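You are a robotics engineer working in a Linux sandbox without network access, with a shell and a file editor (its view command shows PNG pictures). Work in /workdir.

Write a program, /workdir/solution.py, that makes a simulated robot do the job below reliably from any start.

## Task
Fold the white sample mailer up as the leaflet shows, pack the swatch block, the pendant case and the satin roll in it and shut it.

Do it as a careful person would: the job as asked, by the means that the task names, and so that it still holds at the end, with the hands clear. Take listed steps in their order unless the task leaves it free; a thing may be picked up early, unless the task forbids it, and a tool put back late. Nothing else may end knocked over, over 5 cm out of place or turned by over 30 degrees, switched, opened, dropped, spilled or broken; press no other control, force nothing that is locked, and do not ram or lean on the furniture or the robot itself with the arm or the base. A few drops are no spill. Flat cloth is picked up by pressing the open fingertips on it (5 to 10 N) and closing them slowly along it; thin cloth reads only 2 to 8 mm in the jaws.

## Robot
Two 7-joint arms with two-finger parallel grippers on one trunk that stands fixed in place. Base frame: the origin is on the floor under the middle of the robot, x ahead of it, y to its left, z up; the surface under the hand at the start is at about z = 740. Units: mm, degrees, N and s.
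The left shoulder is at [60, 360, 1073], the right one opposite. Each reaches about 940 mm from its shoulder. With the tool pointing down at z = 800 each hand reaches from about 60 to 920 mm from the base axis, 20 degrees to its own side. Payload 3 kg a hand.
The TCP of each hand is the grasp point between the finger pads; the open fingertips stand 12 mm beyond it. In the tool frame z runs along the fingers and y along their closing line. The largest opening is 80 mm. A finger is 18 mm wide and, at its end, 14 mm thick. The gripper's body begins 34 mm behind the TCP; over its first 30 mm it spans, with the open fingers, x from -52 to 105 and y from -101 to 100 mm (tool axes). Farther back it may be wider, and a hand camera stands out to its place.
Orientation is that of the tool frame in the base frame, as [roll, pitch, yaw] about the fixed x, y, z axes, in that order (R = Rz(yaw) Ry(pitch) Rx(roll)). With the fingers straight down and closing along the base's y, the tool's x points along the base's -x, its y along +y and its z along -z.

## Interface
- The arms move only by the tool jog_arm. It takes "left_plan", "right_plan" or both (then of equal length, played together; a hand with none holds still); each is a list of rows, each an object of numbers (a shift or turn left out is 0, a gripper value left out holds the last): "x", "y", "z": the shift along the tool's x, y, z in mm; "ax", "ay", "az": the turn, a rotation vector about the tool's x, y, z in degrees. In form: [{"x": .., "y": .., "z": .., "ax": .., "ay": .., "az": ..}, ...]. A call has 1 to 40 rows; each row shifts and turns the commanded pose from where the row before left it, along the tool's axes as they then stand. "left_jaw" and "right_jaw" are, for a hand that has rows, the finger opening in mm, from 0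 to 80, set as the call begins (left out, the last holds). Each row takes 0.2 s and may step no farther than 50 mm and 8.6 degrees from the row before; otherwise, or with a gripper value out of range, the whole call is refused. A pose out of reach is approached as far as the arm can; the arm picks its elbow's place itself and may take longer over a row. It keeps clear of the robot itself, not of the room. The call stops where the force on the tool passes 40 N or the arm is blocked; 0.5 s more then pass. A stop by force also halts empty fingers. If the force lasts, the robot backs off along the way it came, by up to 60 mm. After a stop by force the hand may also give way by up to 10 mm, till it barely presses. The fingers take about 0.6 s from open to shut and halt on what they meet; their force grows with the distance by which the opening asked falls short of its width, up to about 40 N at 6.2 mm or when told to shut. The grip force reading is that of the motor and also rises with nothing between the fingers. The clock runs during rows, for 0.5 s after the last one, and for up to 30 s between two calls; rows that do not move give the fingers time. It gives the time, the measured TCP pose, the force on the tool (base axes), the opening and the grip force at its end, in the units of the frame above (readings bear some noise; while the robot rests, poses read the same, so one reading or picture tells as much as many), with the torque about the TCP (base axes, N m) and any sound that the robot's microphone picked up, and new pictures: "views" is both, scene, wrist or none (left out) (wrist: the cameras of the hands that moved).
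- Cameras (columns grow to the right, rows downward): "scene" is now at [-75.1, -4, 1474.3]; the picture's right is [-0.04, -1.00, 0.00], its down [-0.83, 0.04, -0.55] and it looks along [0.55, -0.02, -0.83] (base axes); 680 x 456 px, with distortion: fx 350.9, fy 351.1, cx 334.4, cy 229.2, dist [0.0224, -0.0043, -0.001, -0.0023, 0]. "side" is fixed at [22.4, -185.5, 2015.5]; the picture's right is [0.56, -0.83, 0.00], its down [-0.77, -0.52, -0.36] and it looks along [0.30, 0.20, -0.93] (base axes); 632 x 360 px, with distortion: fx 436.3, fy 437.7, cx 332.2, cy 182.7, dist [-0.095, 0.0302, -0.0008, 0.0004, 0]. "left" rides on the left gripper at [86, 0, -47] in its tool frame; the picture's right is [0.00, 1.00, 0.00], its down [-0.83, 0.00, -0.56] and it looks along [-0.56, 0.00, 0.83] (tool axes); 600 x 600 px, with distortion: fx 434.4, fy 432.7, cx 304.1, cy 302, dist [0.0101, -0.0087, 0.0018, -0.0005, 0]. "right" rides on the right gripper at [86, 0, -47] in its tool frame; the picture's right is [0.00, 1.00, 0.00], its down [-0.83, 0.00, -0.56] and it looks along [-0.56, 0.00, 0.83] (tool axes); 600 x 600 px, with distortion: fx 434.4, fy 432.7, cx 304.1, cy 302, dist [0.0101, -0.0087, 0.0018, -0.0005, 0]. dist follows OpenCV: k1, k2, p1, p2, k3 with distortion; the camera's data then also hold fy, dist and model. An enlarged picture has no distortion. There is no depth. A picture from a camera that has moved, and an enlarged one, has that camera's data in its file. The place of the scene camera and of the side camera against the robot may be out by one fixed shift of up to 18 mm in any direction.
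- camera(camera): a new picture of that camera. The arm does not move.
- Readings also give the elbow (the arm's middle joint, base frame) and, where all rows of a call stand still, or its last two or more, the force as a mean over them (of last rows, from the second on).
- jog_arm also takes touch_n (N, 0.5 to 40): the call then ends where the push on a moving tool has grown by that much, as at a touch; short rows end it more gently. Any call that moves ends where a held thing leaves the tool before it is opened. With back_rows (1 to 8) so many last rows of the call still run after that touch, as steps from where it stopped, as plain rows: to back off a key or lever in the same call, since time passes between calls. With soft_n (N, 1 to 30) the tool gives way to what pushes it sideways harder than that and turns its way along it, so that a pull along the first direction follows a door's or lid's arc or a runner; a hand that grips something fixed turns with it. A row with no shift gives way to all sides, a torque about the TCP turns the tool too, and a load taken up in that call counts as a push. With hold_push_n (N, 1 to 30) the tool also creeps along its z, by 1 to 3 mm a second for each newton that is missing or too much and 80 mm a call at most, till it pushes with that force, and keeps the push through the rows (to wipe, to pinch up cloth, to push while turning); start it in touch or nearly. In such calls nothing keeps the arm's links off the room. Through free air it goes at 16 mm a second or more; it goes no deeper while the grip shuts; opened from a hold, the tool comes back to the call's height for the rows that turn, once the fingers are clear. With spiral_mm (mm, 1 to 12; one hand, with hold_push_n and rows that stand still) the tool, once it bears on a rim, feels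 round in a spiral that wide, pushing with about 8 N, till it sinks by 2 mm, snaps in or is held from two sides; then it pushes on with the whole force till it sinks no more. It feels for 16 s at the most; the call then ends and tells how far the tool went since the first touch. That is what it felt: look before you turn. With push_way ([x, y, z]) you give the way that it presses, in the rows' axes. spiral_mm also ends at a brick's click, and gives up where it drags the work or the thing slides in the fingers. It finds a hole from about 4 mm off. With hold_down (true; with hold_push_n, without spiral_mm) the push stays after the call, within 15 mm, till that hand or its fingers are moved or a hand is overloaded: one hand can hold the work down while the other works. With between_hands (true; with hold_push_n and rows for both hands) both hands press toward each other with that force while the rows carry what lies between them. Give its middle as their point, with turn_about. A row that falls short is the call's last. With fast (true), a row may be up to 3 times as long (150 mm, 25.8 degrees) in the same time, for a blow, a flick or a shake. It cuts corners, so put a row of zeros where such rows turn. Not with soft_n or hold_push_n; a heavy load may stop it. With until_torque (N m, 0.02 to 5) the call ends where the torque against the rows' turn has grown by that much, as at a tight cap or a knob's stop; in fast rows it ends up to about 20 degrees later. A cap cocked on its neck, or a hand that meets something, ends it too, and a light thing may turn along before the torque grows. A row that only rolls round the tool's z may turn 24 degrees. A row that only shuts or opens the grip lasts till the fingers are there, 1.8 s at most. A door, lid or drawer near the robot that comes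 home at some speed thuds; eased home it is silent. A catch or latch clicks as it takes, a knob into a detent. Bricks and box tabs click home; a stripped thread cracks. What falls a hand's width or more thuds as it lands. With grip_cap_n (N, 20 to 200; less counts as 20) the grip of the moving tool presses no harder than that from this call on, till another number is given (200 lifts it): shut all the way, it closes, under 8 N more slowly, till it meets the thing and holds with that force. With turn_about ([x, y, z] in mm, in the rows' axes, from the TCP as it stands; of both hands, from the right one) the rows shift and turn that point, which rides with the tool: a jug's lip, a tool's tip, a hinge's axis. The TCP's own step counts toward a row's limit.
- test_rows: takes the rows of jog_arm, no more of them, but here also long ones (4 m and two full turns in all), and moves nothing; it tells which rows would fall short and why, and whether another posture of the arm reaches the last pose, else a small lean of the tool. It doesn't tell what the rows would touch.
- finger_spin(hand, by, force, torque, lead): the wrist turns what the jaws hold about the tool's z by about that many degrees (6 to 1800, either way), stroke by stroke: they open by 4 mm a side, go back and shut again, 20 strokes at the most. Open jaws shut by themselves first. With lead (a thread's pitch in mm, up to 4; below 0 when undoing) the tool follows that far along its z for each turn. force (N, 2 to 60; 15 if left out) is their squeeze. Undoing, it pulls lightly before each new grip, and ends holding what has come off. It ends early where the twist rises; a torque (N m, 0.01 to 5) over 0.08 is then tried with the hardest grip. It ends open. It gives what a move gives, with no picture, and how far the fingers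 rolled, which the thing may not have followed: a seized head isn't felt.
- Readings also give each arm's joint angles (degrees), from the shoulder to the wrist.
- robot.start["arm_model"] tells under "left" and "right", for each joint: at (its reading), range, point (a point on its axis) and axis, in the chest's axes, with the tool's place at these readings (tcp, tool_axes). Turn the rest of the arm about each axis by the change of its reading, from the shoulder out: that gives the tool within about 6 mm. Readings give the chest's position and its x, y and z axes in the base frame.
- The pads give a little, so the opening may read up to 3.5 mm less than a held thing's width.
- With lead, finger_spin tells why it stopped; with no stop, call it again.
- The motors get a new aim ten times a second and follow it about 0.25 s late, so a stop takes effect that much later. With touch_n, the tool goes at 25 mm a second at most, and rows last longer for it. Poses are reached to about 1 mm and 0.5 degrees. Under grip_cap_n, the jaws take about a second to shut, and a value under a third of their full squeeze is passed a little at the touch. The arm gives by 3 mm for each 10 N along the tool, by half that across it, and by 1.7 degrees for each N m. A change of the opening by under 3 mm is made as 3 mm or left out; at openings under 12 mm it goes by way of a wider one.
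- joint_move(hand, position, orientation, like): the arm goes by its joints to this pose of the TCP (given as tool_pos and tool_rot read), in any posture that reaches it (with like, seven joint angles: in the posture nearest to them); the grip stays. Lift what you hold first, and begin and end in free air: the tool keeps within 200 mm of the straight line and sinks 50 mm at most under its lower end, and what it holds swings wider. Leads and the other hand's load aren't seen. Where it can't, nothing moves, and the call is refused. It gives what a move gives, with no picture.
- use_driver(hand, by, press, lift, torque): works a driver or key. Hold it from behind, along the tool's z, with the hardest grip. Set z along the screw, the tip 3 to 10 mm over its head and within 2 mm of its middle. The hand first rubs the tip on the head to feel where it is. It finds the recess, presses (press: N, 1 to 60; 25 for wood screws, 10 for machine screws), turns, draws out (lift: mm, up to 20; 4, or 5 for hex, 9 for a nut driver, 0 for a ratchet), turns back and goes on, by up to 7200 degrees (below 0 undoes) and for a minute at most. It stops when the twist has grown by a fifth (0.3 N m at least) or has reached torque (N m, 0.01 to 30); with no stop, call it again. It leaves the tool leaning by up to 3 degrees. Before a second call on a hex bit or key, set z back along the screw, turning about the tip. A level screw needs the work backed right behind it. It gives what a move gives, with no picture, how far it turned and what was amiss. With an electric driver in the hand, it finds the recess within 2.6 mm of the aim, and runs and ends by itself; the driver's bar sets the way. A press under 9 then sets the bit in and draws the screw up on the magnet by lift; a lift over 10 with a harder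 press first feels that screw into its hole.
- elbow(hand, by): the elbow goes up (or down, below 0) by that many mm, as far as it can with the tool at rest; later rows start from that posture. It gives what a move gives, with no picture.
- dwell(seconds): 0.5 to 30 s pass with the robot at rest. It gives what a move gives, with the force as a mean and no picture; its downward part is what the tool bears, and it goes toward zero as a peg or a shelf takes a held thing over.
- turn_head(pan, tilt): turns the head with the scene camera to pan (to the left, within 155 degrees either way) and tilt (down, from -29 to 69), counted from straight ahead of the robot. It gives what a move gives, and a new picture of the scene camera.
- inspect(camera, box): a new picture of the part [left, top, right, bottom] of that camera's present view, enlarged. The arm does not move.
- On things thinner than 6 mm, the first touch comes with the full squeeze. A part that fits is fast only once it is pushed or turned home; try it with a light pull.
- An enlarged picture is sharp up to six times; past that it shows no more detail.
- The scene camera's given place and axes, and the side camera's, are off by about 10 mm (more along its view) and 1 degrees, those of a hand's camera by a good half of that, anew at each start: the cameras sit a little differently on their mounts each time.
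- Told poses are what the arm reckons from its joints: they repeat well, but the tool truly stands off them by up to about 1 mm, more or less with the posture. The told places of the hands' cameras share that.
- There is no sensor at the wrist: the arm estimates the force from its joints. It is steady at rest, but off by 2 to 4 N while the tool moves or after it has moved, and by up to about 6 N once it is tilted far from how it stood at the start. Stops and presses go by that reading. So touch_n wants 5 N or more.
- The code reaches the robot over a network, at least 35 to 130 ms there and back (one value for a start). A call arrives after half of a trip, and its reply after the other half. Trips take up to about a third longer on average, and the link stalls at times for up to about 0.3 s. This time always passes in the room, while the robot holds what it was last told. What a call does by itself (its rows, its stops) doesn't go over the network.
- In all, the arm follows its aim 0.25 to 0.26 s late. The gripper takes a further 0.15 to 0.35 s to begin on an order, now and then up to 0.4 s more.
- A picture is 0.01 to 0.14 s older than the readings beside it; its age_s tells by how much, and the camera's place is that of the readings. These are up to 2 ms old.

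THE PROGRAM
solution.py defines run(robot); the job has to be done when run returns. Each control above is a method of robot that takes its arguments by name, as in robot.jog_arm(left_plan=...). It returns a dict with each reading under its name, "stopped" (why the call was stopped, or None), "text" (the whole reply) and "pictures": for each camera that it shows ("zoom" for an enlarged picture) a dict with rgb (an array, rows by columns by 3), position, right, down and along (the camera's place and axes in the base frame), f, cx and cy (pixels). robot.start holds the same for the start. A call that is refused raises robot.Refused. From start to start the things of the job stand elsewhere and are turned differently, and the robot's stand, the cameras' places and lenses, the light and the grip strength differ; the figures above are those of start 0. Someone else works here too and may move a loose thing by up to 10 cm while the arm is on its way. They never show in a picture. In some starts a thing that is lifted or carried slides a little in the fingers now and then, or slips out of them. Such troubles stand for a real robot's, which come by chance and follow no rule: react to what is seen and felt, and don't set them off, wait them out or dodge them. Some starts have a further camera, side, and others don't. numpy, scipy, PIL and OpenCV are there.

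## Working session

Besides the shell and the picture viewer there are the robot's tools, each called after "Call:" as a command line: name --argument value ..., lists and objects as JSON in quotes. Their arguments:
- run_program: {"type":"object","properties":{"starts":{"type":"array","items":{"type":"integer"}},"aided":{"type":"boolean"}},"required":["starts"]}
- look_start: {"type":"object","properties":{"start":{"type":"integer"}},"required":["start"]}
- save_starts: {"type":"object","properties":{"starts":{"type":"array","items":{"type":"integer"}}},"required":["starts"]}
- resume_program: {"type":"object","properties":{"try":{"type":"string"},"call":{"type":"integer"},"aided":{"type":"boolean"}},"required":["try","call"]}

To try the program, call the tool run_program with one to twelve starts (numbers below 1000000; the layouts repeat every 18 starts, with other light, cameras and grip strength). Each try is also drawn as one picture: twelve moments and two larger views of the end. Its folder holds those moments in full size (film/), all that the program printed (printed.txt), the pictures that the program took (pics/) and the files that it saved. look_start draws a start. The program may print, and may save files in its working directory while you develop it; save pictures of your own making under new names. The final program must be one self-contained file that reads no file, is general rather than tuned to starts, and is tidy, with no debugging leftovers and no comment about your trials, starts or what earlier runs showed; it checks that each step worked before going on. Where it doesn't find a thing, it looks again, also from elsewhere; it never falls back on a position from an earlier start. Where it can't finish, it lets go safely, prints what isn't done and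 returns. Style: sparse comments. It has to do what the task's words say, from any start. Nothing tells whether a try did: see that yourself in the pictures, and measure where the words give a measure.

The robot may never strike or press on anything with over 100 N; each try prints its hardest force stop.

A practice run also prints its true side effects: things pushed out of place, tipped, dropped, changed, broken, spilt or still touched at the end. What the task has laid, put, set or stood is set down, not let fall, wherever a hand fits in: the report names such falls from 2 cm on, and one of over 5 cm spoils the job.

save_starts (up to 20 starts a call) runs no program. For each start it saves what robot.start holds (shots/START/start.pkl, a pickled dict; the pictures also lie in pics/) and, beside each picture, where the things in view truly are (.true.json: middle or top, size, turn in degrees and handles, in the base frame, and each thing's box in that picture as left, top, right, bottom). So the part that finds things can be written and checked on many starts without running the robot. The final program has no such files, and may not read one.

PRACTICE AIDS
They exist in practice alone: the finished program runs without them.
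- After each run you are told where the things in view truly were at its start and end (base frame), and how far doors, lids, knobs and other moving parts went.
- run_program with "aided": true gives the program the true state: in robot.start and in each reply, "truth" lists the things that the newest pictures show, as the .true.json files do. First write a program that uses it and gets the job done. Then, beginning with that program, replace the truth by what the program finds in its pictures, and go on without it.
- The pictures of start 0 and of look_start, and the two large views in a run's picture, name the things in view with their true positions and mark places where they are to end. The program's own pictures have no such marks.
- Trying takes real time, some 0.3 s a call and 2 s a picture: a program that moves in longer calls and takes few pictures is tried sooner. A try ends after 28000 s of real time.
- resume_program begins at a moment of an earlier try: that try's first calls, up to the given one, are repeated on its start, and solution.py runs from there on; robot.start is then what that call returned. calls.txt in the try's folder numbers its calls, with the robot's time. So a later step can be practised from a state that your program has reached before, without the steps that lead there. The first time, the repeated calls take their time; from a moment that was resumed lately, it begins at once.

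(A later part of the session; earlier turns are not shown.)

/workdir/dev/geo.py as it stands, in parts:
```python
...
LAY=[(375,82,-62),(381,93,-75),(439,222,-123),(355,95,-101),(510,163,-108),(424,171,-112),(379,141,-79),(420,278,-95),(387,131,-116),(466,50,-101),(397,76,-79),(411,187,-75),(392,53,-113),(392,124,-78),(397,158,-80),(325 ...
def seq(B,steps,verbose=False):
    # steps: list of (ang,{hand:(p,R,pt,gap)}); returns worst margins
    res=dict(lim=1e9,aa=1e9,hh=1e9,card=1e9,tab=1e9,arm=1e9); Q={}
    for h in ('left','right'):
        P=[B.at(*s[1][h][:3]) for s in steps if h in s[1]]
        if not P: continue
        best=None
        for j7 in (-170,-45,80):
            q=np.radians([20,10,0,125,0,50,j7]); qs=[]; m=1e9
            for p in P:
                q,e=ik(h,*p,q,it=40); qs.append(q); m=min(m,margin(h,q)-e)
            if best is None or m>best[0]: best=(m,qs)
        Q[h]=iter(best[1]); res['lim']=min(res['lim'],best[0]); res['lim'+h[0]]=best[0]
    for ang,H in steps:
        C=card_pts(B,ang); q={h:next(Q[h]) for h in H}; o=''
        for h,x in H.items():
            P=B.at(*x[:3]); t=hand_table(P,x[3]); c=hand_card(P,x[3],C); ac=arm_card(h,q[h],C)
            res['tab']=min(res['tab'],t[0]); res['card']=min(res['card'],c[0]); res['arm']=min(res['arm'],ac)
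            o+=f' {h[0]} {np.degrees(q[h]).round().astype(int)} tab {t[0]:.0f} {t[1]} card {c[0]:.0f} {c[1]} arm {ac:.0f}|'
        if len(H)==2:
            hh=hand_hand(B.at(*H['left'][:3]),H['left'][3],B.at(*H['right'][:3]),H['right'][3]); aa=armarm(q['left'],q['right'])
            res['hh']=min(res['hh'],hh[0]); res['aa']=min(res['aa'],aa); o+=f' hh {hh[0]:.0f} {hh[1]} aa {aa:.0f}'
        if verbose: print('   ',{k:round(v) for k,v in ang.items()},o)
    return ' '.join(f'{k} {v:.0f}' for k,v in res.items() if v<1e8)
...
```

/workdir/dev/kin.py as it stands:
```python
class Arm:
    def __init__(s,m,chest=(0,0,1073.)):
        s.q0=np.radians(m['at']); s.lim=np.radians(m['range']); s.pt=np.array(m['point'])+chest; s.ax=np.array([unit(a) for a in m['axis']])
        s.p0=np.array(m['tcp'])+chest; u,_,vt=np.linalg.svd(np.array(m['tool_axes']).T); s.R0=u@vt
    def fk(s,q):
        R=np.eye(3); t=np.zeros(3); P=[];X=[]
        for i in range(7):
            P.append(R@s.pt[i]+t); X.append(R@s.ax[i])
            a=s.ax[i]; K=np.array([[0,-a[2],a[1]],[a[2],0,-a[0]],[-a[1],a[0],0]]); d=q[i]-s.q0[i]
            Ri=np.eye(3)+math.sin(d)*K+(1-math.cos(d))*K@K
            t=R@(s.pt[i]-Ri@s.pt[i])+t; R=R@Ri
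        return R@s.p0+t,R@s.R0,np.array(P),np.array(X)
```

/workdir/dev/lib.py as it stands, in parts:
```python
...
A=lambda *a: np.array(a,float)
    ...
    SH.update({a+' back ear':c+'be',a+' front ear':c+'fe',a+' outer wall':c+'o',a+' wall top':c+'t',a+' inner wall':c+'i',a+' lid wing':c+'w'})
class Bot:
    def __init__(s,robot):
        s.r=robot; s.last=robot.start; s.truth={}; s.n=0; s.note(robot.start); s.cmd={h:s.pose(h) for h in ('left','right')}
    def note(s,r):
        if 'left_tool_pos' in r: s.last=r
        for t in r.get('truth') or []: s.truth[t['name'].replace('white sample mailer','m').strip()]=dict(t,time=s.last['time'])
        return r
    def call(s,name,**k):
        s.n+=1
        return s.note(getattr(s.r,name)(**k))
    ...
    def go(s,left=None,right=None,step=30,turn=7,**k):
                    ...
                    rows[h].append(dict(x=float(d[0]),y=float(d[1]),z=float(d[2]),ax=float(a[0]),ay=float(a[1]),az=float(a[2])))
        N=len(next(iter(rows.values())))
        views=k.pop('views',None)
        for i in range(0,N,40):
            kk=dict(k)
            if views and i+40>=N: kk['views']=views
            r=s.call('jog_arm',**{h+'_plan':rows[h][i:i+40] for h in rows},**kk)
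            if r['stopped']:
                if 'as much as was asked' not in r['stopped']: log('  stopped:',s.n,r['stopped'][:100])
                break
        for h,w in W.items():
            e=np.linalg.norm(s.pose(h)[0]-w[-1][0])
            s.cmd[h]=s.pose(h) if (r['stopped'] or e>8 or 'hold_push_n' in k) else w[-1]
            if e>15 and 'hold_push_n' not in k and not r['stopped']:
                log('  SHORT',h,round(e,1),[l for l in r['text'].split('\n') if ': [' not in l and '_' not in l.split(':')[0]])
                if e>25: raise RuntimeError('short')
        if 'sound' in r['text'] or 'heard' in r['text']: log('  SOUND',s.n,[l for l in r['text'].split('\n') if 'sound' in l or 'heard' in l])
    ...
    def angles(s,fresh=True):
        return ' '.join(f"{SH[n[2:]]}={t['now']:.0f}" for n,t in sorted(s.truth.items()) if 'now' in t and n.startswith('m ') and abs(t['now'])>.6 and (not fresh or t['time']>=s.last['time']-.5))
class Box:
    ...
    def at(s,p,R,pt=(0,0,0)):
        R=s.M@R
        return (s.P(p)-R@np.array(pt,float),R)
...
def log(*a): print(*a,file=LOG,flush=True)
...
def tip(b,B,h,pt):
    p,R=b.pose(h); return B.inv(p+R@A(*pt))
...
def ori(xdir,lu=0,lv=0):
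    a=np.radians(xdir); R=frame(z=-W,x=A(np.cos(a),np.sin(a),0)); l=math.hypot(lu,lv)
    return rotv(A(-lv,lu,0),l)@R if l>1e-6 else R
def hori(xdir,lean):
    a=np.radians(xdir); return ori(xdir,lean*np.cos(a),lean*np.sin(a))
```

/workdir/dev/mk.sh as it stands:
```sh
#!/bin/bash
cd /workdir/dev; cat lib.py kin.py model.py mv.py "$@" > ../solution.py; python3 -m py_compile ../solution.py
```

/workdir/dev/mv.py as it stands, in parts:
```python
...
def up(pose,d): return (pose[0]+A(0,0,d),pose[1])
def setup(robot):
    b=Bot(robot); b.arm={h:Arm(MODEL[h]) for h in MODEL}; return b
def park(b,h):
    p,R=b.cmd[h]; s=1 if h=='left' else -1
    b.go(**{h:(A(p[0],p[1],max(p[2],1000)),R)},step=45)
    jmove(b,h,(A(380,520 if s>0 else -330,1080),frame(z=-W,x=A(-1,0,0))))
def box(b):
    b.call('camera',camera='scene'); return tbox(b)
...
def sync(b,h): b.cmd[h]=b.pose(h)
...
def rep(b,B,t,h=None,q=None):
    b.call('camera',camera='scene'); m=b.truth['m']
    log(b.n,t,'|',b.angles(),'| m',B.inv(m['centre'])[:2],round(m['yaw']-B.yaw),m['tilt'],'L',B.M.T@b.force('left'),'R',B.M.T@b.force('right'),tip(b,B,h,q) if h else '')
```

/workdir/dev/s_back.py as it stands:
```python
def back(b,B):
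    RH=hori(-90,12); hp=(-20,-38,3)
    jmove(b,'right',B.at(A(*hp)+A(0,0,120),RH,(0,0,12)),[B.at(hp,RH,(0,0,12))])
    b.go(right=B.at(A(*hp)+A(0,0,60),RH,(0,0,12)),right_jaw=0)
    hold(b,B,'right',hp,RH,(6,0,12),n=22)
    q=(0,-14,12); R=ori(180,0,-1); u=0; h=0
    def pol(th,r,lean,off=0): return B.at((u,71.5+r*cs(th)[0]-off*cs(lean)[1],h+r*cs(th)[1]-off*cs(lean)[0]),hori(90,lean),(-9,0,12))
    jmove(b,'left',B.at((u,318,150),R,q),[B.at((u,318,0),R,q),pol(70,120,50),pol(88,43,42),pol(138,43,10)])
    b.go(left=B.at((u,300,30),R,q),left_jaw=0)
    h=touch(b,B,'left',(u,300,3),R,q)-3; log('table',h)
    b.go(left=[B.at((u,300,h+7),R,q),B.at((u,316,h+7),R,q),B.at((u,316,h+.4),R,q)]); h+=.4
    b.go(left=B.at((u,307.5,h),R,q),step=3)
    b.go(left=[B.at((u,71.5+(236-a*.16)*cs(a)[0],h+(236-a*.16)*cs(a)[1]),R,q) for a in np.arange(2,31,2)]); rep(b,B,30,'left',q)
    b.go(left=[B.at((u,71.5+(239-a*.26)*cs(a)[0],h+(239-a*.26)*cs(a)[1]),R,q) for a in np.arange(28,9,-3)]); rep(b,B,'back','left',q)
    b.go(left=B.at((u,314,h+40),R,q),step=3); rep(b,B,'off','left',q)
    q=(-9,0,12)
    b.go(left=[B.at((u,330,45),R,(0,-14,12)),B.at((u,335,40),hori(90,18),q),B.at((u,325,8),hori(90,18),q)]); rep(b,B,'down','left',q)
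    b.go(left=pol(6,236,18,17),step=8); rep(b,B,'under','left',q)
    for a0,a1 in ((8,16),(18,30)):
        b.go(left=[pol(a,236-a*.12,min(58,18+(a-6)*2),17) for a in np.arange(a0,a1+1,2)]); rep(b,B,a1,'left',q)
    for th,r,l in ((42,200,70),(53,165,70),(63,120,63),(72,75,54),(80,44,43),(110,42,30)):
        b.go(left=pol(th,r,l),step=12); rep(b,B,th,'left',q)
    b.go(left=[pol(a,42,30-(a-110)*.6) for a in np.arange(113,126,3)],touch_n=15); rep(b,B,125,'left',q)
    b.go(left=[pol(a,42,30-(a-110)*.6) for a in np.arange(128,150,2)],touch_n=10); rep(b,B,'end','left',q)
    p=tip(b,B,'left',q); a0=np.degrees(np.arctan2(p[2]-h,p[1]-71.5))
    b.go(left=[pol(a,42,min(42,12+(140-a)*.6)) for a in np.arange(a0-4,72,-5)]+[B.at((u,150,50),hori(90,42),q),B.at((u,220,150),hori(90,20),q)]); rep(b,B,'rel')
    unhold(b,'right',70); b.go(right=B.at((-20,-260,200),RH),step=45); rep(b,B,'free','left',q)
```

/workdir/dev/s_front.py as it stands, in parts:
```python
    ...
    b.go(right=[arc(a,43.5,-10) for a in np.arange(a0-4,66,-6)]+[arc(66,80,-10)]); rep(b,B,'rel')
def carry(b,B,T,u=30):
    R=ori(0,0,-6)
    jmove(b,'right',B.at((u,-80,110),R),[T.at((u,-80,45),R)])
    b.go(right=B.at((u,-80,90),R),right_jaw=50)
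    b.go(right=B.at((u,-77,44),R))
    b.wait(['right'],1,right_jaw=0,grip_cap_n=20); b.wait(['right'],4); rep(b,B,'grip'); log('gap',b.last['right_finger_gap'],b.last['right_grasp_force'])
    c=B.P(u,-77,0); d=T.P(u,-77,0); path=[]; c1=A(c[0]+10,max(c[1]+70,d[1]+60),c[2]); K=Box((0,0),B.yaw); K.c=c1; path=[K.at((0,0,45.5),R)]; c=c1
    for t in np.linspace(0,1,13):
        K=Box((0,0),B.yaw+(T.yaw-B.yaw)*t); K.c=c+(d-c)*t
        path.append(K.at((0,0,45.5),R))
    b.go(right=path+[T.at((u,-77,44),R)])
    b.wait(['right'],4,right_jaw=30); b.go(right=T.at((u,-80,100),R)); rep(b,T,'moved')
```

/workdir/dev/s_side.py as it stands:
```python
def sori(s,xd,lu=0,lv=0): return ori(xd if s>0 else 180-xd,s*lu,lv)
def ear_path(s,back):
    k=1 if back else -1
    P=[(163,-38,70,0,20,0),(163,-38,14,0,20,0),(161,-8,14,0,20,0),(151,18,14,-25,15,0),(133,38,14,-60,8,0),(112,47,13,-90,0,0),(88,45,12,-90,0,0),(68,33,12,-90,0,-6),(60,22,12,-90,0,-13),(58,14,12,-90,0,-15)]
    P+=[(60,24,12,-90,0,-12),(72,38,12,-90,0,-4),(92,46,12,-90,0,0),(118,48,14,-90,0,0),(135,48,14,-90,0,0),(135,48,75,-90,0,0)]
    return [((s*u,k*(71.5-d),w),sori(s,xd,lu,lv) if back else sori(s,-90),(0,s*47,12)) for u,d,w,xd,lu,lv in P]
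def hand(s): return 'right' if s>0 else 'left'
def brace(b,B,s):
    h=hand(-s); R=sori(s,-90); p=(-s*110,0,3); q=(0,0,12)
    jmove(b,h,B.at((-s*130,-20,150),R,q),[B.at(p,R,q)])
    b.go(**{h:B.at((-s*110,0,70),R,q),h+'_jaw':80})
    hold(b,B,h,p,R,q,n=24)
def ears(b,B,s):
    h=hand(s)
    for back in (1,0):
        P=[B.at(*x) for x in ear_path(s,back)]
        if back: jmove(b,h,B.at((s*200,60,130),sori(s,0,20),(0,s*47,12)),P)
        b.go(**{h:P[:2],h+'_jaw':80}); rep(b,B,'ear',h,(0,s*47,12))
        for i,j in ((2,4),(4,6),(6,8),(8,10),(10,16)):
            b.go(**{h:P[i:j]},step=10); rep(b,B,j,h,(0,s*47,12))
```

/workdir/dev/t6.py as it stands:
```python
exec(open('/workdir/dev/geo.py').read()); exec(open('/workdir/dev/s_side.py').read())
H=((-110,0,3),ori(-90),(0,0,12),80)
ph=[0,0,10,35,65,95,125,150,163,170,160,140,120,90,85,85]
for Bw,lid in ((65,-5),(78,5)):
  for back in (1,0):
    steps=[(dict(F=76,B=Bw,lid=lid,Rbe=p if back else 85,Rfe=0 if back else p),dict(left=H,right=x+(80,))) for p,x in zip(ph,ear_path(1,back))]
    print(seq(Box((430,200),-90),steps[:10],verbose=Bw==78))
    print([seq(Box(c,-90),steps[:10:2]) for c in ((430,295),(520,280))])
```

```bash
cd /workdir/dev; python3 - <<'E'
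s=open('s_side.py').read()
s=s.replace("R=sori(s,-90); p=(-s*110,0,3); q=(0,0,12)","R=sori(s,-90,-20); p=(-s*88,0,3); q=(0,s*14,12)")
s=s.replace("B.at((-s*110,0,70),R,q),h+'_jaw':80","B.at((-s*88,0,70),R,q),h+'_jaw':0")
open('s_side.py','w').write(s)
s=open('t6.py').read()
s=s.replace("H=((-110,0,3),ori(-90),(0,0,12),80)","H=((-88,0,3),ori(-90,-20),(0,14,12),0)").replace("verbose=Bw==78","verbose=False").replace("((65,-5),(78,5))","((75,0),)")
open('t6.py','w').write(s)
E
python3 t6.py
cat > e15.py <<'E'
def run(robot):
    b=setup(robot); B=box(b)
    b.go(left=up(b.cmd['left'],100))
    T=Box((430,220),-90); carry(b,B,T)
    B=box(b); brace(b,B,1); ears(b,B,1)
E
python3 - <<'E'
s=open('s_front.py').read()
s=s.replace("def carry(b,B,T,u=30):","def carry(b,B,T,u=30,wide=False):").replace("c1=A(c[0]+10,max(c[1]+70,d[1]+60),c[2]);","c1=A(c[0]+10,max(c[1]+70,d[1]+60),c[2]) if wide else c;")
open('s_front.py','w').write(s)
E
sed -i 's/    b.go(left=up(b.cmd\[.left.\],100))/    park(b,"left")/' e15.py; ./mk.sh s_front.py s_back.py s_side.py e15.py; tail -1 ../runs/032_start3/calls.txt
```

```text
lim 24 aa 52 hh -0 card -10 tab 16 arm 29 liml 24 limr 49
['lim 23 aa 57 hh 2 card -10 tab 16 arm 32 liml 23 limr 50', 'lim 37 aa 49 hh 2 card -10 tab 16 arm 32 liml 37 limr 42']
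lim 24 aa 68 hh 3 card -10 tab 16 arm 59 liml 24 limr 25
['lim 23 aa 73 hh 3 card -10 tab 16 arm 52 liml 23 limr 40', 'lim 37 aa 58 hh 3 card -10 tab 16 arm 65 liml 37 limr 48']
78 100.8 s camera
```

```bash
cd /workdir/dev; sed -i 's/-s\*88/-s*98/g' s_side.py;  ./mk.sh s_front.py s_back.py s_side.py e15.py
```

```text
(no output)
```

Call:
resume_program --try "032_start3" --call 78 --aided true

```text
start 3: the program ran to its end; ended at 159 s after 44 calls; force stops 2, the hardest at 40 N; side effects: sample mailer is still touched; picture: runs/033_start3/film.png
truly, at the start (base frame, mm): white sample mailer middle [355.0, 95.0, 741.0], turned -101.0 degrees; swatch block middle [497.0, -161.0, 758.0], turned 12.0 degrees; white sample mailer inside top [359.0, 94.0, 743.0], turned -101.0 degrees; pendant case middle [510.0, -245.0, 758.0], turned 5.0 degrees; satin roll middle [522.0, -329.0, 758.0], turned 9.0 degrees; white sample mailer back wall middle [452.0, 76.0, 741.0], turned to -0.0 degrees (shut 90.0, open 0.0); mailing box lid middle [797.0, -336.0, 900.0], turned to 25.8 degrees (shut 0.0, open 125.0); white sample mailer lid middle [546.0, 58.0, 741.0], turned to 0.0 degrees (shut 90.0, open 0.0); white sample mailer left lid wing middle [572.0, 172.0, 741.0], turned to 0.0 degrees (shut 90.0, open 0.0); white sample mailer left back ear middle [477.0, 211.0, 741.0], turned to 0.0 degrees (shut 90.0, open 0.0); white sample mailer right lid wing middle [527.0, -57.0, 741.0], turned to 0.0 degrees (shut 90.0, open 0.0); white sample mailer right back ear middle [424.0, -58.0, 741.0], turned to 0.0 degrees (shut 90.0, open 0.0); white sample mailer tuck flap middle [637.0, 40.0, 741.0], turned to 0.0 degrees (shut 90.0,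 open 0.0); white sample mailer left outer wall middle [381.0, 228.0, 741.0], turned to 0.0 degrees (shut 90.0, open 0.0); white sample mailer right outer wall middle [329.0, -37.0, 741.0], turned to 0.0 degrees (shut 90.0, open 0.0); white sample mailer left wall top middle [387.0, 257.0, 741.0], turned to 0.0 degrees (shut 90.0, open 0.0)
truly, at the end (base frame, mm): white sample mailer middle [430.0, 237.0, 741.0], turned -90.0 degrees; swatch block middle [497.0, -161.0, 758.0], turned 12.0 degrees; white sample mailer inside top [434.0, 237.0, 743.0], turned -90.0 degrees; pendant case middle [510.0, -245.0, 758.0], turned 5.0 degrees; satin roll middle [522.0, -329.0, 758.0], turned 9.0 degrees; white sample mailer left outer wall middle [429.0, 372.0, 742.0], turned to 0.4 degrees (shut 90.0, open 0.0); white sample mailer left wall top middle [429.0, 402.0, 742.0], turned to -0.0 degrees (shut 90.0, open 0.0); white sample mailer right inner wall middle [431.0, 43.0, 743.0], turned to 1.0 degrees (shut 90.0, open 0.0); white sample mailer right wall top middle [430.0, 72.0, 742.0], turned to 1.0 degrees (shut 90.0, open 0.0); white sample mailer left front ear middle [348.0, 374.0, 765.0], turned to -0.9 degrees (shut 90.0, open 0.0); white sample mailer left back ear middle [518.0, 374.0, 760.0], turned to -0.7 degrees (shut 90.0, open 0.0); white sample mailer right front ear middle [380.0, 131.0, 777.0], turned to 88.0 degrees (shut 90.0, open 0.0); white sample mailer right outer wall middle [430.0, 102.0, 742.0], turned to 0.4 degrees (shut 90.0, open 0.0); white sample mailer front wall middle [349.0, 237.0, 766.0], turned to 69.2 degrees (shut 90.0, open 0.0); white sample mailer left inner wall middle [429.0, 431.0, 742.0], turned to -0.0 degrees (shut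 90.0, open 0.0); white sample mailer back wall middle [519.0, 238.0, 761.0], turned to 48.1 degrees (shut 90.0, open 0.0)
truly, parts that move: white sample mailer back wall turns from 90 (shut) to 0 (open) degrees: -0 at the start, -0 to 129.3 on the way, 48.1 at the end; mailing box lid turns from 0 (shut) to 125 (open) degrees: 25.8 at the start, 25.8 to 25.8 on the way, 25.8 at the end; white sample mailer lid turns from 90 (shut) to 0 (open) degrees: 0 at the start, -16.3 to 23.6 on the way, -5.6 at the end; white sample mailer left lid wing turns from 90 (shut) to 0 (open) degrees: 0 at the start, 0 to 0.1 on the way, 0.1 at the end; white sample mailer left back ear turns from 90 (shut) to 0 (open) degrees: 0 at the start, -0.7 to 0.1 on the way, -0.7 at the end; white sample mailer right lid wing turns from 90 (shut) to 0 (open) degrees: 0 at the start, -1.6 to 0.2 on the way, -0.7 at the end; white sample mailer right back ear turns from 90 (shut) to 0 (open) degrees: 0 at the start, -0.7 to 154 on the way, 81.8 at the end; white sample mailer tuck flap turns from 90 (shut) to 0 (open) degrees: 0 at the start, -0.8 to 4.1 on the way, -0.8 at the end
```

```bash
cd /workdir; d=$(ls -d runs/* | tail -1); echo $d; cat $d/log.txt
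```

```text
runs/033_start3
9 grip | B=59 F=84 Lfe=-1 lid=-6 Rbe=-1 Rfe=-1 | m [0. 0.] 0 0 L [-0.9  0.1  1.1] R [0.1 0.  0.4] 
gap 2.8 19.3
13 moved | B=59 F=76 Lfe=-1 lid=-6 Rbe=-1 Rfe=-1 | m [-1. -1.] 0 0 L [-0.9 -1.6  0.7] R [ 0.6 -0.2 -2.3] 
hold [ 3.4  2.7 22.4]
22 ear | B=43 F=76 Lbe=-1 Lfe=-1 Rbe=1 Rw=-2 | m [0. 0.] 0 0 L [ 2.4  0.3 26.3] R [-0.2  0.3  0.5] [163.2 109.1  13.9]
24 4 | B=80 Lbe=-1 Lfe=-1 Rbe=29 Rw=-1 | m [-2. -2.] 0 0 L [-4.7 -1.6 23.5] R [18.5 -5.6 22.8] [156.7  54.4  26.7]
  stopped: 25 stopped in row 11 (right hand): the force on the tool passed its limit at 40 N (the readings are fro
26 6 | B=65 F=76 Lbe=-1 Lfe=-1 Rbe=86 Ri=1 Ro=1 Rt=1 | m [-14.  -6.] -4 0 L [-1.3 -0.6  6.6] R [ 1.4 -0.5  0.3] [115.1  33.7  15.1]
28 8 | B=55 F=76 Lbe=-1 Lfe=-1 Rbe=152 Ri=1 Rt=1 | m [-14.  -6.] -4 0 L [-2.1 -2.8  8.9] R [ 1.2 -1.5 -0.5] [68.  38.7 10.7]
30 10 | B=47 F=76 Lbe=-1 Lfe=-1 Rbe=154 Ri=1 Rt=1 | m [-15.   3.] 1 0 L [-2.6 -0.7  8.2] R [ 1.9 -1.8 -0.7] [57.9 57.6 10.4]
32 16 | B=48 F=76 Lbe=-1 Lfe=-1 Rbe=82 Ri=1 Rt=1 | m [-15.   3.] 2 0 L [-2.8 -1.4  8.3] R [ 0.9 -0.5 -2.3] [134.8  24.   74.2]
34 ear | B=48 F=76 Lbe=-1 Lfe=-1 Rfe=-1 Ri=1 Rt=1 | m [-15.   3.] 2 0 L [-1.4 -1.2  9.3] R [ 0.2  0.4 -0.8] [ 163.  -110.3   13.9]
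36 4 | B=48 F=89 Lbe=-1 Lfe=-1 Rfe=28 Ri=1 Rt=1 | m [-15.   3.] 1 0 L [-2.7 -1.   8.2] R [4.8 0.6 2.6] [152.3 -51.8  15.4]
38 6 | F=89 Lbe=-1 Lfe=-1 Rbe=82 Rfe=87 Ri=1 Rt=1 | m [-15.   3.] 1 0 L [-2.5 -1.5  8.6] R [ 1.9 -1.1 -0.7] [112.7 -24.5  12.8]
40 8 | F=73 Lbe=-1 Lfe=-1 Rbe=82 Rfe=146 Ri=1 Rt=1 | m [-15.   3.] 1 0 L [-2.4 -0.5  8.2] R [ 2.1  0.6 -1.1] [ 68.7 -38.1  10.9]
  stopped: 41 stopped in row 3 (left hand): the force on the tool passed its limit at 40 N (the readings are from 
42 10 | B=48 F=68 Lbe=-1 Lfe=-1 Rfe=168 Ri=1 Rt=1 | m [-16.   1.] 1 0 L [-0.6 -1.9  2.8] R [ 0.2  0.6 -0.9] [ 58.  -54.4  11.1]
44 16 | B=48 F=69 Lbe=-1 Lfe=-1 Rfe=88 Ri=1 Rt=1 | m [-16.   1.] 0 0 L [-1.9 -1.7  2.7] R [ 0.4 -0.1 -1.6] [135.7 -23.5  74.8]
```

```bash
cd /workdir/dev; python3 - <<'E'
s=open('s_back.py').read()
i=s.index("    for th,r,l in ((42")
s=s[:i]+'''    b.go(left=[pol(*x) for x in ((42,200,70),(53,165,70),(63,120,63),(72,75,54),(80,44,43),(95,43,36),(110,42.5,30),(118,42,25),(124,40,22))],step=12); rep(b,B,124,'left',q)
    sync(b,'right'); k=(6,0,12)
    b.go(right=[B.at((-20,-40,14),hori(-90,16),k),B.at((-20,-46,40),hori(-90,28),k),B.at((-20,-62,62),hori(-90,42),k),B.at((-20,-115,64),hori(-90,42),k)],step=8); sync(b,'right'); rep(b,B,'out','left',q)
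    b.go(right=[B.at((0,-105,25),hori(-90,22),q),B.at((0,-90,11),hori(-90,21),q),B.at((0,-75.5,10),hori(-90,21),q)],step=10); rep(b,B,'stop','left',q)
    b.go(left=[pol(a,40,22-(a-124)*.4) for a in np.arange(126,156,2)],touch_n=20); rep(b,B,'end','left',q)
    p=tip(b,B,'left',q); a0=np.degrees(np.arctan2(p[2]-h,p[1]-71.5))
    b.go(left=[pol(a,41,min(42,14+(140-a)*.6)) for a in np.arange(a0-4,68,-4)]+[B.at((u,150,50),hori(90,42),q),B.at((u,220,150),hori(90,20),q)]); rep(b,B,'rel')
    b.go(right=[B.at((0,-110,20),hori(-90,21),q),B.at((0,-140,120),hori(-90,10),q)]); rep(b,B,'free','left',q)
'''
s=s.replace("; rep(b,B,30,'left',q)","").replace("; rep(b,B,'back','left',q)","").replace("; rep(b,B,'down','left',q)","").replace("; rep(b,B,'under','left',q)","").replace("; rep(b,B,a1,'left',q)","")
open('s_back.py','w').write(s)
s=open('s_side.py').read()
i=s.index("def ear_path"); j=s.index("def hand")
s=s[:i]+'''def ear_path(s,back):
    k=1 if back else -1
    P=[(215,-42,60,0,25,0),(215,-42,23,0,25,0),(165,-42,23,0,25,0),(162,-8,23,0,22,0),(151,18,22,-25,15,0),(133,38,19,-60,8,0),(112,47,15,-90,0,0),(88,45,12,-90,0,0),(68,33,12,-90,0,-6),(60,22,12,-90,0,-13),(58,16,12,-90,0,-15)]
    P+=[(60,24,12,-90,0,-12),(72,38,12,-90,0,-4),(92,46,12,-90,0,0),(118,48,14,-90,0,0),(135,48,14,-90,0,0),(135,48,75,-90,0,0),(108,48,75,-90,0,0),(108,48,45,-90,0,0),(108,48,75,-90,0,0)]
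    return [((s*u,k*(71.5-d),w),sori(s,xd,lu,lv) if back else sori(s,-90),(0,s*47,12)) for u,d,w,xd,lu,lv in P]
'''+s[j:]
s=s.replace("P[:2]","P[:3]").replace("((2,4),(4,6),(6,8),(8,10),(10,16))","((3,5),(5,7),(7,11),(11,18),(18,19),(19,20))").replace("B.at((s*200,60,130),sori(s,0,20)","B.at((s*230,100,130),sori(s,0,20)")
open('s_side.py','w').write(s)
s=open('s_front.py').read()
s=s.replace("b.go(right=path+[T.at((u,-77,44),R)])","b.go(right=path+[T.at((u,-77,44),R)],turn=3,step=15)")
open('s_front.py','w').write(s)
E
cat > e15.py <<'E'
def run(robot):
    b=setup(robot); back(b,box(b))
    B=box(b); park(b,"left")
    T=Box((430,220),-90); carry(b,B,T)
    B=box(b); brace(b,B,1); ears(b,B,1)
E
./mk.sh s_front.py s_back.py s_side.py e15.py
```

```text
(no output)
```

Call:
resume_program --try "027_start3" --call 31 --aided true

```text
start 3: the program ran to its end; ended at 175 s after 80 calls; force stops 1, the hardest at 40 N; side effects: sample mailer is still touched; picture: runs/034_start3/film.png
truly, at the start (base frame, mm): white sample mailer middle [355.0, 95.0, 741.0], turned -101.0 degrees; swatch block middle [497.0, -161.0, 758.0], turned 12.0 degrees; white sample mailer inside top [359.0, 94.0, 743.0], turned -101.0 degrees; pendant case middle [510.0, -245.0, 758.0], turned 5.0 degrees; satin roll middle [522.0, -329.0, 758.0], turned 9.0 degrees; white sample mailer back wall middle [452.0, 76.0, 741.0], turned to -0.0 degrees (shut 90.0, open 0.0); mailing box lid middle [797.0, -336.0, 900.0], turned to 25.8 degrees (shut 0.0, open 125.0); white sample mailer lid middle [546.0, 58.0, 741.0], turned to 0.0 degrees (shut 90.0, open 0.0); white sample mailer left lid wing middle [572.0, 172.0, 741.0], turned to 0.0 degrees (shut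 90.0, open 0.0); white sample mailer left back ear middle [477.0, 211.0, 741.0], turned to 0.0 degrees (shut 90.0, open 0.0); white sample mailer right lid wing middle [527.0, -57.0, 741.0], turned to 0.0 degrees (shut 90.0, open 0.0); white sample mailer right back ear middle [424.0, -58.0, 741.0], turned to 0.0 degrees (shut 90.0, open 0.0); white sample mailer tuck flap middle [637.0, 40.0, 741.0], turned to 0.0 degrees (shut 90.0, open 0.0); white sample mailer left outer wall middle [381.0, 228.0, 741.0], turned to 0.0 degrees (shut 90.0, open 0.0); white sample mailer right outer wall middle [329.0, -37.0, 741.0], turned to 0.0 degrees (shut 90.0, open 0.0); white sample mailer left wall top middle [387.0, 257.0, 741.0], turned to 0.0 degrees (shut 90.0, open 0.0)
truly, at the end (base frame, mm): white sample mailer middle [427.0, 220.0, 741.0], turned -91.0 degrees; swatch block middle [497.0, -161.0, 758.0], turned 12.0 degrees; white sample mailer inside top [431.0, 220.0, 743.0], turned -91.0 degrees; pendant case middle [510.0, -245.0, 758.0], turned 5.0 degrees; satin roll middle [522.0, -329.0, 758.0], turned 9.0 degrees; white sample mailer left outer wall middle [429.0, 355.0, 742.0], turned to 0.1 degrees (shut 90.0, open 0.0); white sample mailer left wall top middle [430.0, 385.0, 742.0], turned to -0.0 degrees (shut 90.0, open 0.0); white sample mailer right front ear middle [378.0, 114.0, 774.0], turned to 86.6 degrees (shut 90.0, open 0.0); white sample mailer right wall top middle [423.0, 55.0, 742.0], turned to 0.1 degrees (shut 90.0, open 0.0); white sample mailer right outer wall middle [424.0, 85.0, 742.0], turned to 0.0 degrees (shut 90.0, open 0.0); white sample mailer left front ear middle [351.0, 358.0, 766.0], turned to -0.9 degrees (shut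 90.0, open 0.0); white sample mailer right inner wall middle [423.0, 26.0, 742.0], turned to 0.1 degrees (shut 90.0, open 0.0); white sample mailer left back ear middle [523.0, 355.0, 753.0], turned to 0.3 degrees (shut 90.0, open 0.0); white sample mailer left inner wall middle [430.0, 414.0, 742.0], turned to -0.0 degrees (shut 90.0, open 0.0); white sample mailer front wall middle [349.0, 222.0, 767.0], turned to 75.7 degrees (shut 90.0, open 0.0); white sample mailer back wall middle [522.0, 218.0, 753.0], turned to 26.0 degrees (shut 90.0, open 0.0)
truly, parts that move: white sample mailer back wall turns from 90 (shut) to 0 (open) degrees: -0 at the start, -0 to 61.7 on the way, 26 at the end; mailing box lid turns from 0 (shut) to 125 (open) degrees: 25.8 at the start, 25.8 to 25.8 on the way, 25.8 at the end; white sample mailer lid turns from 90 (shut) to 0 (open) degrees: 0 at the start, 0 to 68.6 on the way, 27.4 at the end; white sample mailer left lid wing turns from 90 (shut) to 0 (open) degrees: 0 at the start, 0 to 0.1 on the way, 0.1 at the end; white sample mailer left back ear turns from 90 (shut) to 0 (open) degrees: 0 at the start, 0 to 0.3 on the way, 0.3 at the end; white sample mailer right lid wing turns from 90 (shut) to 0 (open) degrees: 0 at the start, 0 to 0.2 on the way, 0.2 at the end; white sample mailer right back ear turns from 90 (shut) to 0 (open) degrees: 0 at the start, 0 to 0.3 on the way, 0.1 at the end; white sample mailer tuck flap turns from 90 (shut) to 0 (open) degrees: 0 at the start, -10.3 to 4 on the way, -0.5 at the end
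```

```bash
cd /workdir; d=$(ls -d runs/* | tail -1); echo $d; sed 's/[LR][fb]e=-1 //g' $d/log.txt
```

```text
runs/034_start3
hold [ 0.5  2.6 24.2]
table 0.005773478993887693
16 off | F=76 lid=6 tuck=1 | m [ 0.3 -1. ] 0 0 L [-0.5 -1.6  0.1] R [ 0.3 -1.  23.2] [ -0.1 314.1  39.5]
  stopped: 21 stopped in row 22 (left hand): the force on the tool passed its limit at 40 N (the readings are from
22 124 | B=62 F=76 lid=13 | m [  0.3 -16.5] 0 1 L [-0.6  2.   2.3] R [-0.1 -0.9  1.7] [ 2.  85.3 51.8]
24 out | B=38 F=76 lid=10 tuck=1 | m [  1.7 -87.5] 0 1 L [-0.7  1.6  1.4] R [-0.8  0.8 -0.1] [ 2.4 85.5 51.8]
26 stop | B=40 F=76 lid=10 tuck=1 | m [  2.  -88.5] 0 0 L [-0.4  1.   2. ] R [-0.3 -1.6 -1.1] [ 2.3 85.4 51.9]
28 end | B=11 F=113 Lo=1 lid=69 tuck=-10 | m [  -2.4 -130.1] 0 1 L [-4.4  9.7 -1.9] R [-2.3 -4.3  5. ] [ 1.4 38.7 18.4]
30 rel | B=27 F=83 lid=29 | m [  -1.4 -102.9] 0 0 L [-1.  -1.2 -0.6] R [-0.   1.2  0. ] 
32 free | B=27 F=76 lid=29 | m [  -2.1 -104.1] 0 0 L [-1.3 -1.  -0.1] R [ 0.3 -0.4 -1.6] [  0.5 220.3 150.3]
41 grip | B=26 F=84 | m [ 0.3 -1. ] 0 0 L [-0.5  1.1  0.7] R [-0.4  0.7  0.1] 
gap 2.8 18.8
45 moved | B=26 F=76 lid=27 | m [-0. -1.] 0 0 L [-1.2 -0.5  0.1] R [ 0.4 -0.1 -1.2] 
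hold [ 3.  -0.  23.6]
54 ear | B=26 F=76 | m [0. 0.] 0 0 L [ 1.   0.1 25.3] R [ 1.6 -0.8 -2.3] [165.5 113.1  23.3]
56 5 | F=76 | m [0. 0.] 0 0 L [ 1.1  0.6 24.2] R [-0.9 -0.4 -0.7] [151.3  54.2  22.1]
58 7 | F=76 | m [0. 0.] 0 0 L [ 0.8  0.9 23.7] R [ 0.3  0.3 -0.8] [112.9  24.7  15.3]
60 11 | B=26 F=76 | m [0. 0.] 0 0 L [ 0.7  0.7 23.9] R [-0.2 -0.3 -1.2] [57.8 55.5 12.8]
62 18 | F=76 | m [0. 0.] 0 0 L [ 0.9  0.5 24.7] R [ 1.5  0.9 -1.8] [108.4  22.8  75.4]
64 19 | F=76 | m [0. 0.] 0 0 L [ 0.6  0.3 24.4] R [ 0.7 -0.5 -0.1] [108.1  23.9  45. ]
66 20 | F=76 | m [0. 0.] 0 0 L [ 0.3  0.4 24.2] R [ 0.9 -0.2 -1.9] [108.   22.9  75.1]
68 ear | B=26 F=76 | m [0. 0.] 0 0 L [ 1.1  0.8 23.8] R [ 0.1  0.3 -0.7] [ 165.2 -113.5   23.1]
70 5 | B=26 F=91 Rfe=40 | m [0. 0.] 0 0 L [ 0.7  0.5 24.2] R [ 1.3 -1.7 -1.8] [151.8 -53.5  21.9]
72 7 | F=91 Rfe=107 | m [-1.  1.] 0 0 L [-0.2  0.8 24.3] R [ 1.7  0.2 -0.6] [111.9 -24.3  16.1]
74 11 | B=26 F=68 Rfe=171 | m [-1.  1.] 0 0 L [-0.2  0.9 24.1] R [ 0.8  1.  -1.1] [ 58.1 -55.   12.6]
76 18 | B=26 F=68 Rfe=88 | m [-1.  1.] 0 0 L [-0.2  0.3 25.2] R [ 1.4  0.4 -0.3] [108.3 -23.3  75.3]
78 19 | F=81 Rfe=88 | m [-0. -2.] -1 0 L [ 0.2 -0.4 24.1] R [0.7 6.7 7.6] [108.  -18.5  50.4]
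80 20 | B=26 F=76 Rfe=87 | m [-0. -2.] -1 0 L [-0.  -0.3 24.2] R [ 0.4 -0.6 -1.3] [108.5 -23.6  75.5]
```

```bash
cd /workdir; ls runs/031_start3/pics | grep png | tr '\n' ' '; python3 - <<'E'
from PIL import Image
import glob
fs=sorted(glob.glob('/workdir/runs/031_start3/pics/*_scene.png'))
print(len(fs))
ims=[Image.open(f).crop((90,90,330,330)).resize((480,480),Image.LANCZOS) for f in fs[-12:-9]]
o=Image.new('RGB',(1440,480))
for i,m in enumerate(ims): o.paste(m,(480*i,0))
o.save('/workdir/pics/a.png')
E
```

```text
041_scene.png 042_scene.png 058_scene.png 060_scene.png 062_scene.png 064_scene.png 066_scene.png 068_scene.png 070_scene.png 072_scene.png 074_scene.png 076_scene.png 078_scene.png 080_scene.png 082_scene.png 084_scene.png 086_scene.png 088_scene.png 090_scene.png 093_scene.png 20
```

View /workdir/pics/a.png

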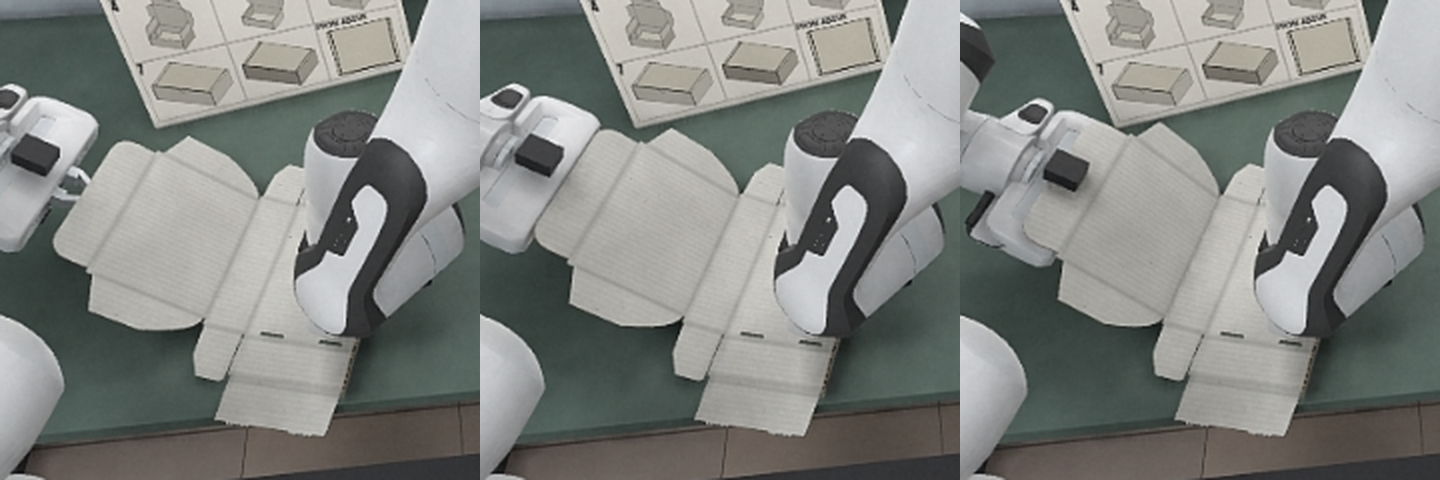

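```bash
cd /workdir/dev; python3 - <<'E'
s=open('s_back.py').read()
i=s.index("    b.go(left=[pol(*x) for x in ((42"); j=s.index("    sync(b,'right'); k=")
s=s[:i]+'''    def at(v,w,lean): return B.at((u,v,h+w),hori(90,lean),q)
    b.go(left=[pol(*x) for x in ((40,213,66),(50,211,70),(60,208,74),(71,205,76))],step=12); rep(b,B,71,'left',q)
    b.go(left=[pol(*x) for x in ((70,165,76),(69,120,64),(70,80,55))],step=10); rep(b,B,70,'left',q)
    b.go(left=[at(106,74,40),at(113,68,25),at(112,45,25)],step=10); rep(b,B,'hop','left',q)
    b.go(left=[at(108,31,25),at(95,35,34)]+[pol(*x) for x in ((68,42,37),(80,42,39),(95,42,36),(110,42,30),(118,41.5,25),(124,39.5,22))],step=8); rep(b,B,124,'left',q)
'''+s[j:]
open('s_back.py','w').write(s)
s=open('lib.py').read()
s=s.replace("if 'as much as was asked' not in r['stopped']: log('  stopped:',s.n,r['stopped'][:100])","if 'as much as was asked' not in r['stopped']: log('  stopped:',s.n,r['stopped'][:100]); s.halt()")
s=s.replace("    def note(s,r):","    def halt(s):\n        s.call('camera',camera='scene'); log('HALT',s.angles(),s.truth['m']['centre'],s.truth['m']['yaw']); raise Halt()\n    def note(s,r):")
s=s.replace("class Bot:","class Halt(Exception): pass\nclass Bot:")
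s=s.replace("abs(t['now'])>.6","abs(t['now'])>1.5")
open('lib.py','w').write(s)
E
cat > mk.sh <<'E'
#!/bin/bash
cd /workdir/dev; cat lib.py kin.py model.py mv.py "$@" | sed 's/^def run(robot)/def main(robot)/' > ../solution.py
cat >> ../solution.py <<'F'
def run(robot):
    try: main(robot)
    except Halt: pass
F
python3 -m py_compile ../solution.py
E
./mk.sh s_front.py s_back.py s_side.py e15.py
```

```text
(no output)
```

Call:
resume_program --try "027_start3" --call 31 --aided true

```text
start 3: the program ran to its end; ended at 94 s after 30 calls; force stops 1, the hardest at 40 N; side effects: sample mailer lid is still touched; sample mailer flap is still touched; picture: runs/035_start3/film.png
truly, at the start (base frame, mm): white sample mailer middle [355.0, 95.0, 741.0], turned -101.0 degrees; swatch block middle [497.0, -161.0, 758.0], turned 12.0 degrees; white sample mailer inside top [359.0, 94.0, 743.0], turned -101.0 degrees; pendant case middle [510.0, -245.0, 758.0], turned 5.0 degrees; satin roll middle [522.0, -329.0, 758.0], turned 9.0 degrees; white sample mailer back wall middle [452.0, 76.0, 741.0], turned to -0.0 degrees (shut 90.0, open 0.0); mailing box lid middle [797.0, -336.0, 900.0], turned to 25.8 degrees (shut 0.0, open 125.0); white sample mailer lid middle [546.0, 58.0, 741.0], turned to 0.0 degrees (shut 90.0, open 0.0); white sample mailer left lid wing middle [572.0, 172.0, 741.0], turned to 0.0 degrees (shut 90.0, open 0.0); white sample mailer left back ear middle [477.0, 211.0, 741.0], turned to 0.0 degrees (shut 90.0, open 0.0); white sample mailer right lid wing middle [527.0, -57.0, 741.0], turned to 0.0 degrees (shut 90.0, open 0.0); white sample mailer right back ear middle [424.0, -58.0, 741.0], turned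 to 0.0 degrees (shut 90.0, open 0.0); white sample mailer tuck flap middle [637.0, 40.0, 741.0], turned to 0.0 degrees (shut 90.0, open 0.0); white sample mailer left outer wall middle [381.0, 228.0, 741.0], turned to 0.0 degrees (shut 90.0, open 0.0); white sample mailer right outer wall middle [329.0, -37.0, 741.0], turned to 0.0 degrees (shut 90.0, open 0.0); white sample mailer left wall top middle [387.0, 257.0, 741.0], turned to 0.0 degrees (shut 90.0, open 0.0)
truly, at the end (base frame, mm): white sample mailer middle [424.0, 146.0, 741.0], turned -15.0 degrees; swatch block middle [497.0, -161.0, 758.0], turned 12.0 degrees; pendant case middle [510.0, -245.0, 758.0], turned 5.0 degrees; satin roll middle [522.0, -329.0, 758.0], turned 9.0 degrees; white sample mailer back wall middle [442.0, 213.0, 768.0], turned to 93.2 degrees (shut 90.0, open 0.0); white sample mailer front wall middle [404.0, 70.0, 767.0], turned to 75.8 degrees (shut 90.0, open 0.0); white sample mailer lid middle [437.0, 195.0, 862.0], turned to 10.9 degrees (shut 90.0, open 0.0); white sample mailer left outer wall middle [294.0, 181.0, 742.0], turned to 0.1 degrees (shut 90.0, open 0.0); white sample mailer left front ear middle [272.0, 106.0, 766.0], turned to -1.0 degrees (shut 90.0, open 0.0); white sample mailer right back ear middle [574.0, 178.0, 767.0], turned to 0.2 degrees (shut 90.0, open 0.0); white sample mailer left back ear middle [310.0, 249.0, 767.0], turned to 0.1 degrees (shut 90.0, open 0.0); white sample mailer left wall top middle [265.0, 188.0, 742.0], turned to 0.0 degrees (shut 90.0, open 0.0); white sample mailer right lid wing middle [550.0, 164.0, 865.0], turned to 0.2 degrees (shut 90.0, open 0.0); white sample mailer left lid wing middle [325.0, 225.0,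 865.0], turned to 0.1 degrees (shut 90.0, open 0.0); white sample mailer right outer wall middle [554.0, 111.0, 742.0], turned to 0.2 degrees (shut 90.0, open 0.0); white sample mailer right front ear middle [536.0, 35.0, 766.0], turned to -1.0 degrees (shut 90.0, open 0.0)
truly, parts that move: white sample mailer back wall turns from 90 (shut) to 0 (open) degrees: -0 at the start, -0 to 119.6 on the way, 93.2 at the end; mailing box lid turns from 0 (shut) to 125 (open) degrees: 25.8 at the start, 25.8 to 25.8 on the way, 25.8 at the end; white sample mailer lid turns from 90 (shut) to 0 (open) degrees: 0 at the start, -4.5 to 22.8 on the way, 10.9 at the end; white sample mailer left lid wing turns from 90 (shut) to 0 (open) degrees: 0 at the start, 0 to 0.1 on the way, 0.1 at the end; white sample mailer left back ear turns from 90 (shut) to 0 (open) degrees: 0 at the start, 0 to 0.1 on the way, 0.1 at the end; white sample mailer right lid wing turns from 90 (shut) to 0 (open) degrees: 0 at the start, 0 to 0.2 on the way, 0.2 at the end; white sample mailer right back ear turns from 90 (shut) to 0 (open) degrees: 0 at the start, 0 to 0.3 on the way, 0.2 at the end; white sample mailer tuck flap turns from 90 (shut) to 0 (open) degrees: 0 at the start, -0.1 to 3.9 on the way, 1.1 at the end
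```

```bash
cd /workdir; d=$(ls -d runs/* | tail -1); echo $d; cat $d/log.txt
```

```text
runs/035_start3
hold [ 0.   2.7 24. ]
table 0.1815965775707582
16 off | F=76 lid=6 | m [0. 0.] 0 0 L [-0.8 -1.6  0.2] R [ 0.2  1.1 23. ] [  0.3 314.1  39.6]
22 71 | B=54 F=76 lid=21 | m [ 0.3 -1. ] 0 0 L [2.  2.1 1.3] R [-0.4 -1.1 24. ] [ -0.4 139.7 193.2]
24 70 | B=63 F=76 lid=14 | m [ 0.3 -1. ] 0 0 L [0.5 4.1 0.6] R [-0.4 -0.4 24. ] [ -0.4 101.   74.3]
26 hop | B=64 F=76 lid=21 | m [ 0.3 -1. ] 0 0 L [-3.2  2.6  0.8] R [-0.3 -0.8 24.1] [  0.8 114.2  45.2]
28 124 | B=120 F=76 lid=-4 | m [ 0.3 -1. ] 0 0 L [-0.9  6.5  7.3] R [-0.4 -0.  23.9] [ 0.8 52.6 35.1]
  stopped: 29 stopped in row 2 (right hand): the force on the tool passed its limit at 40 N (the readings are from
HALT B=93 F=76 lid=11 [424.0, 146.0, 741.0] -15.0
```

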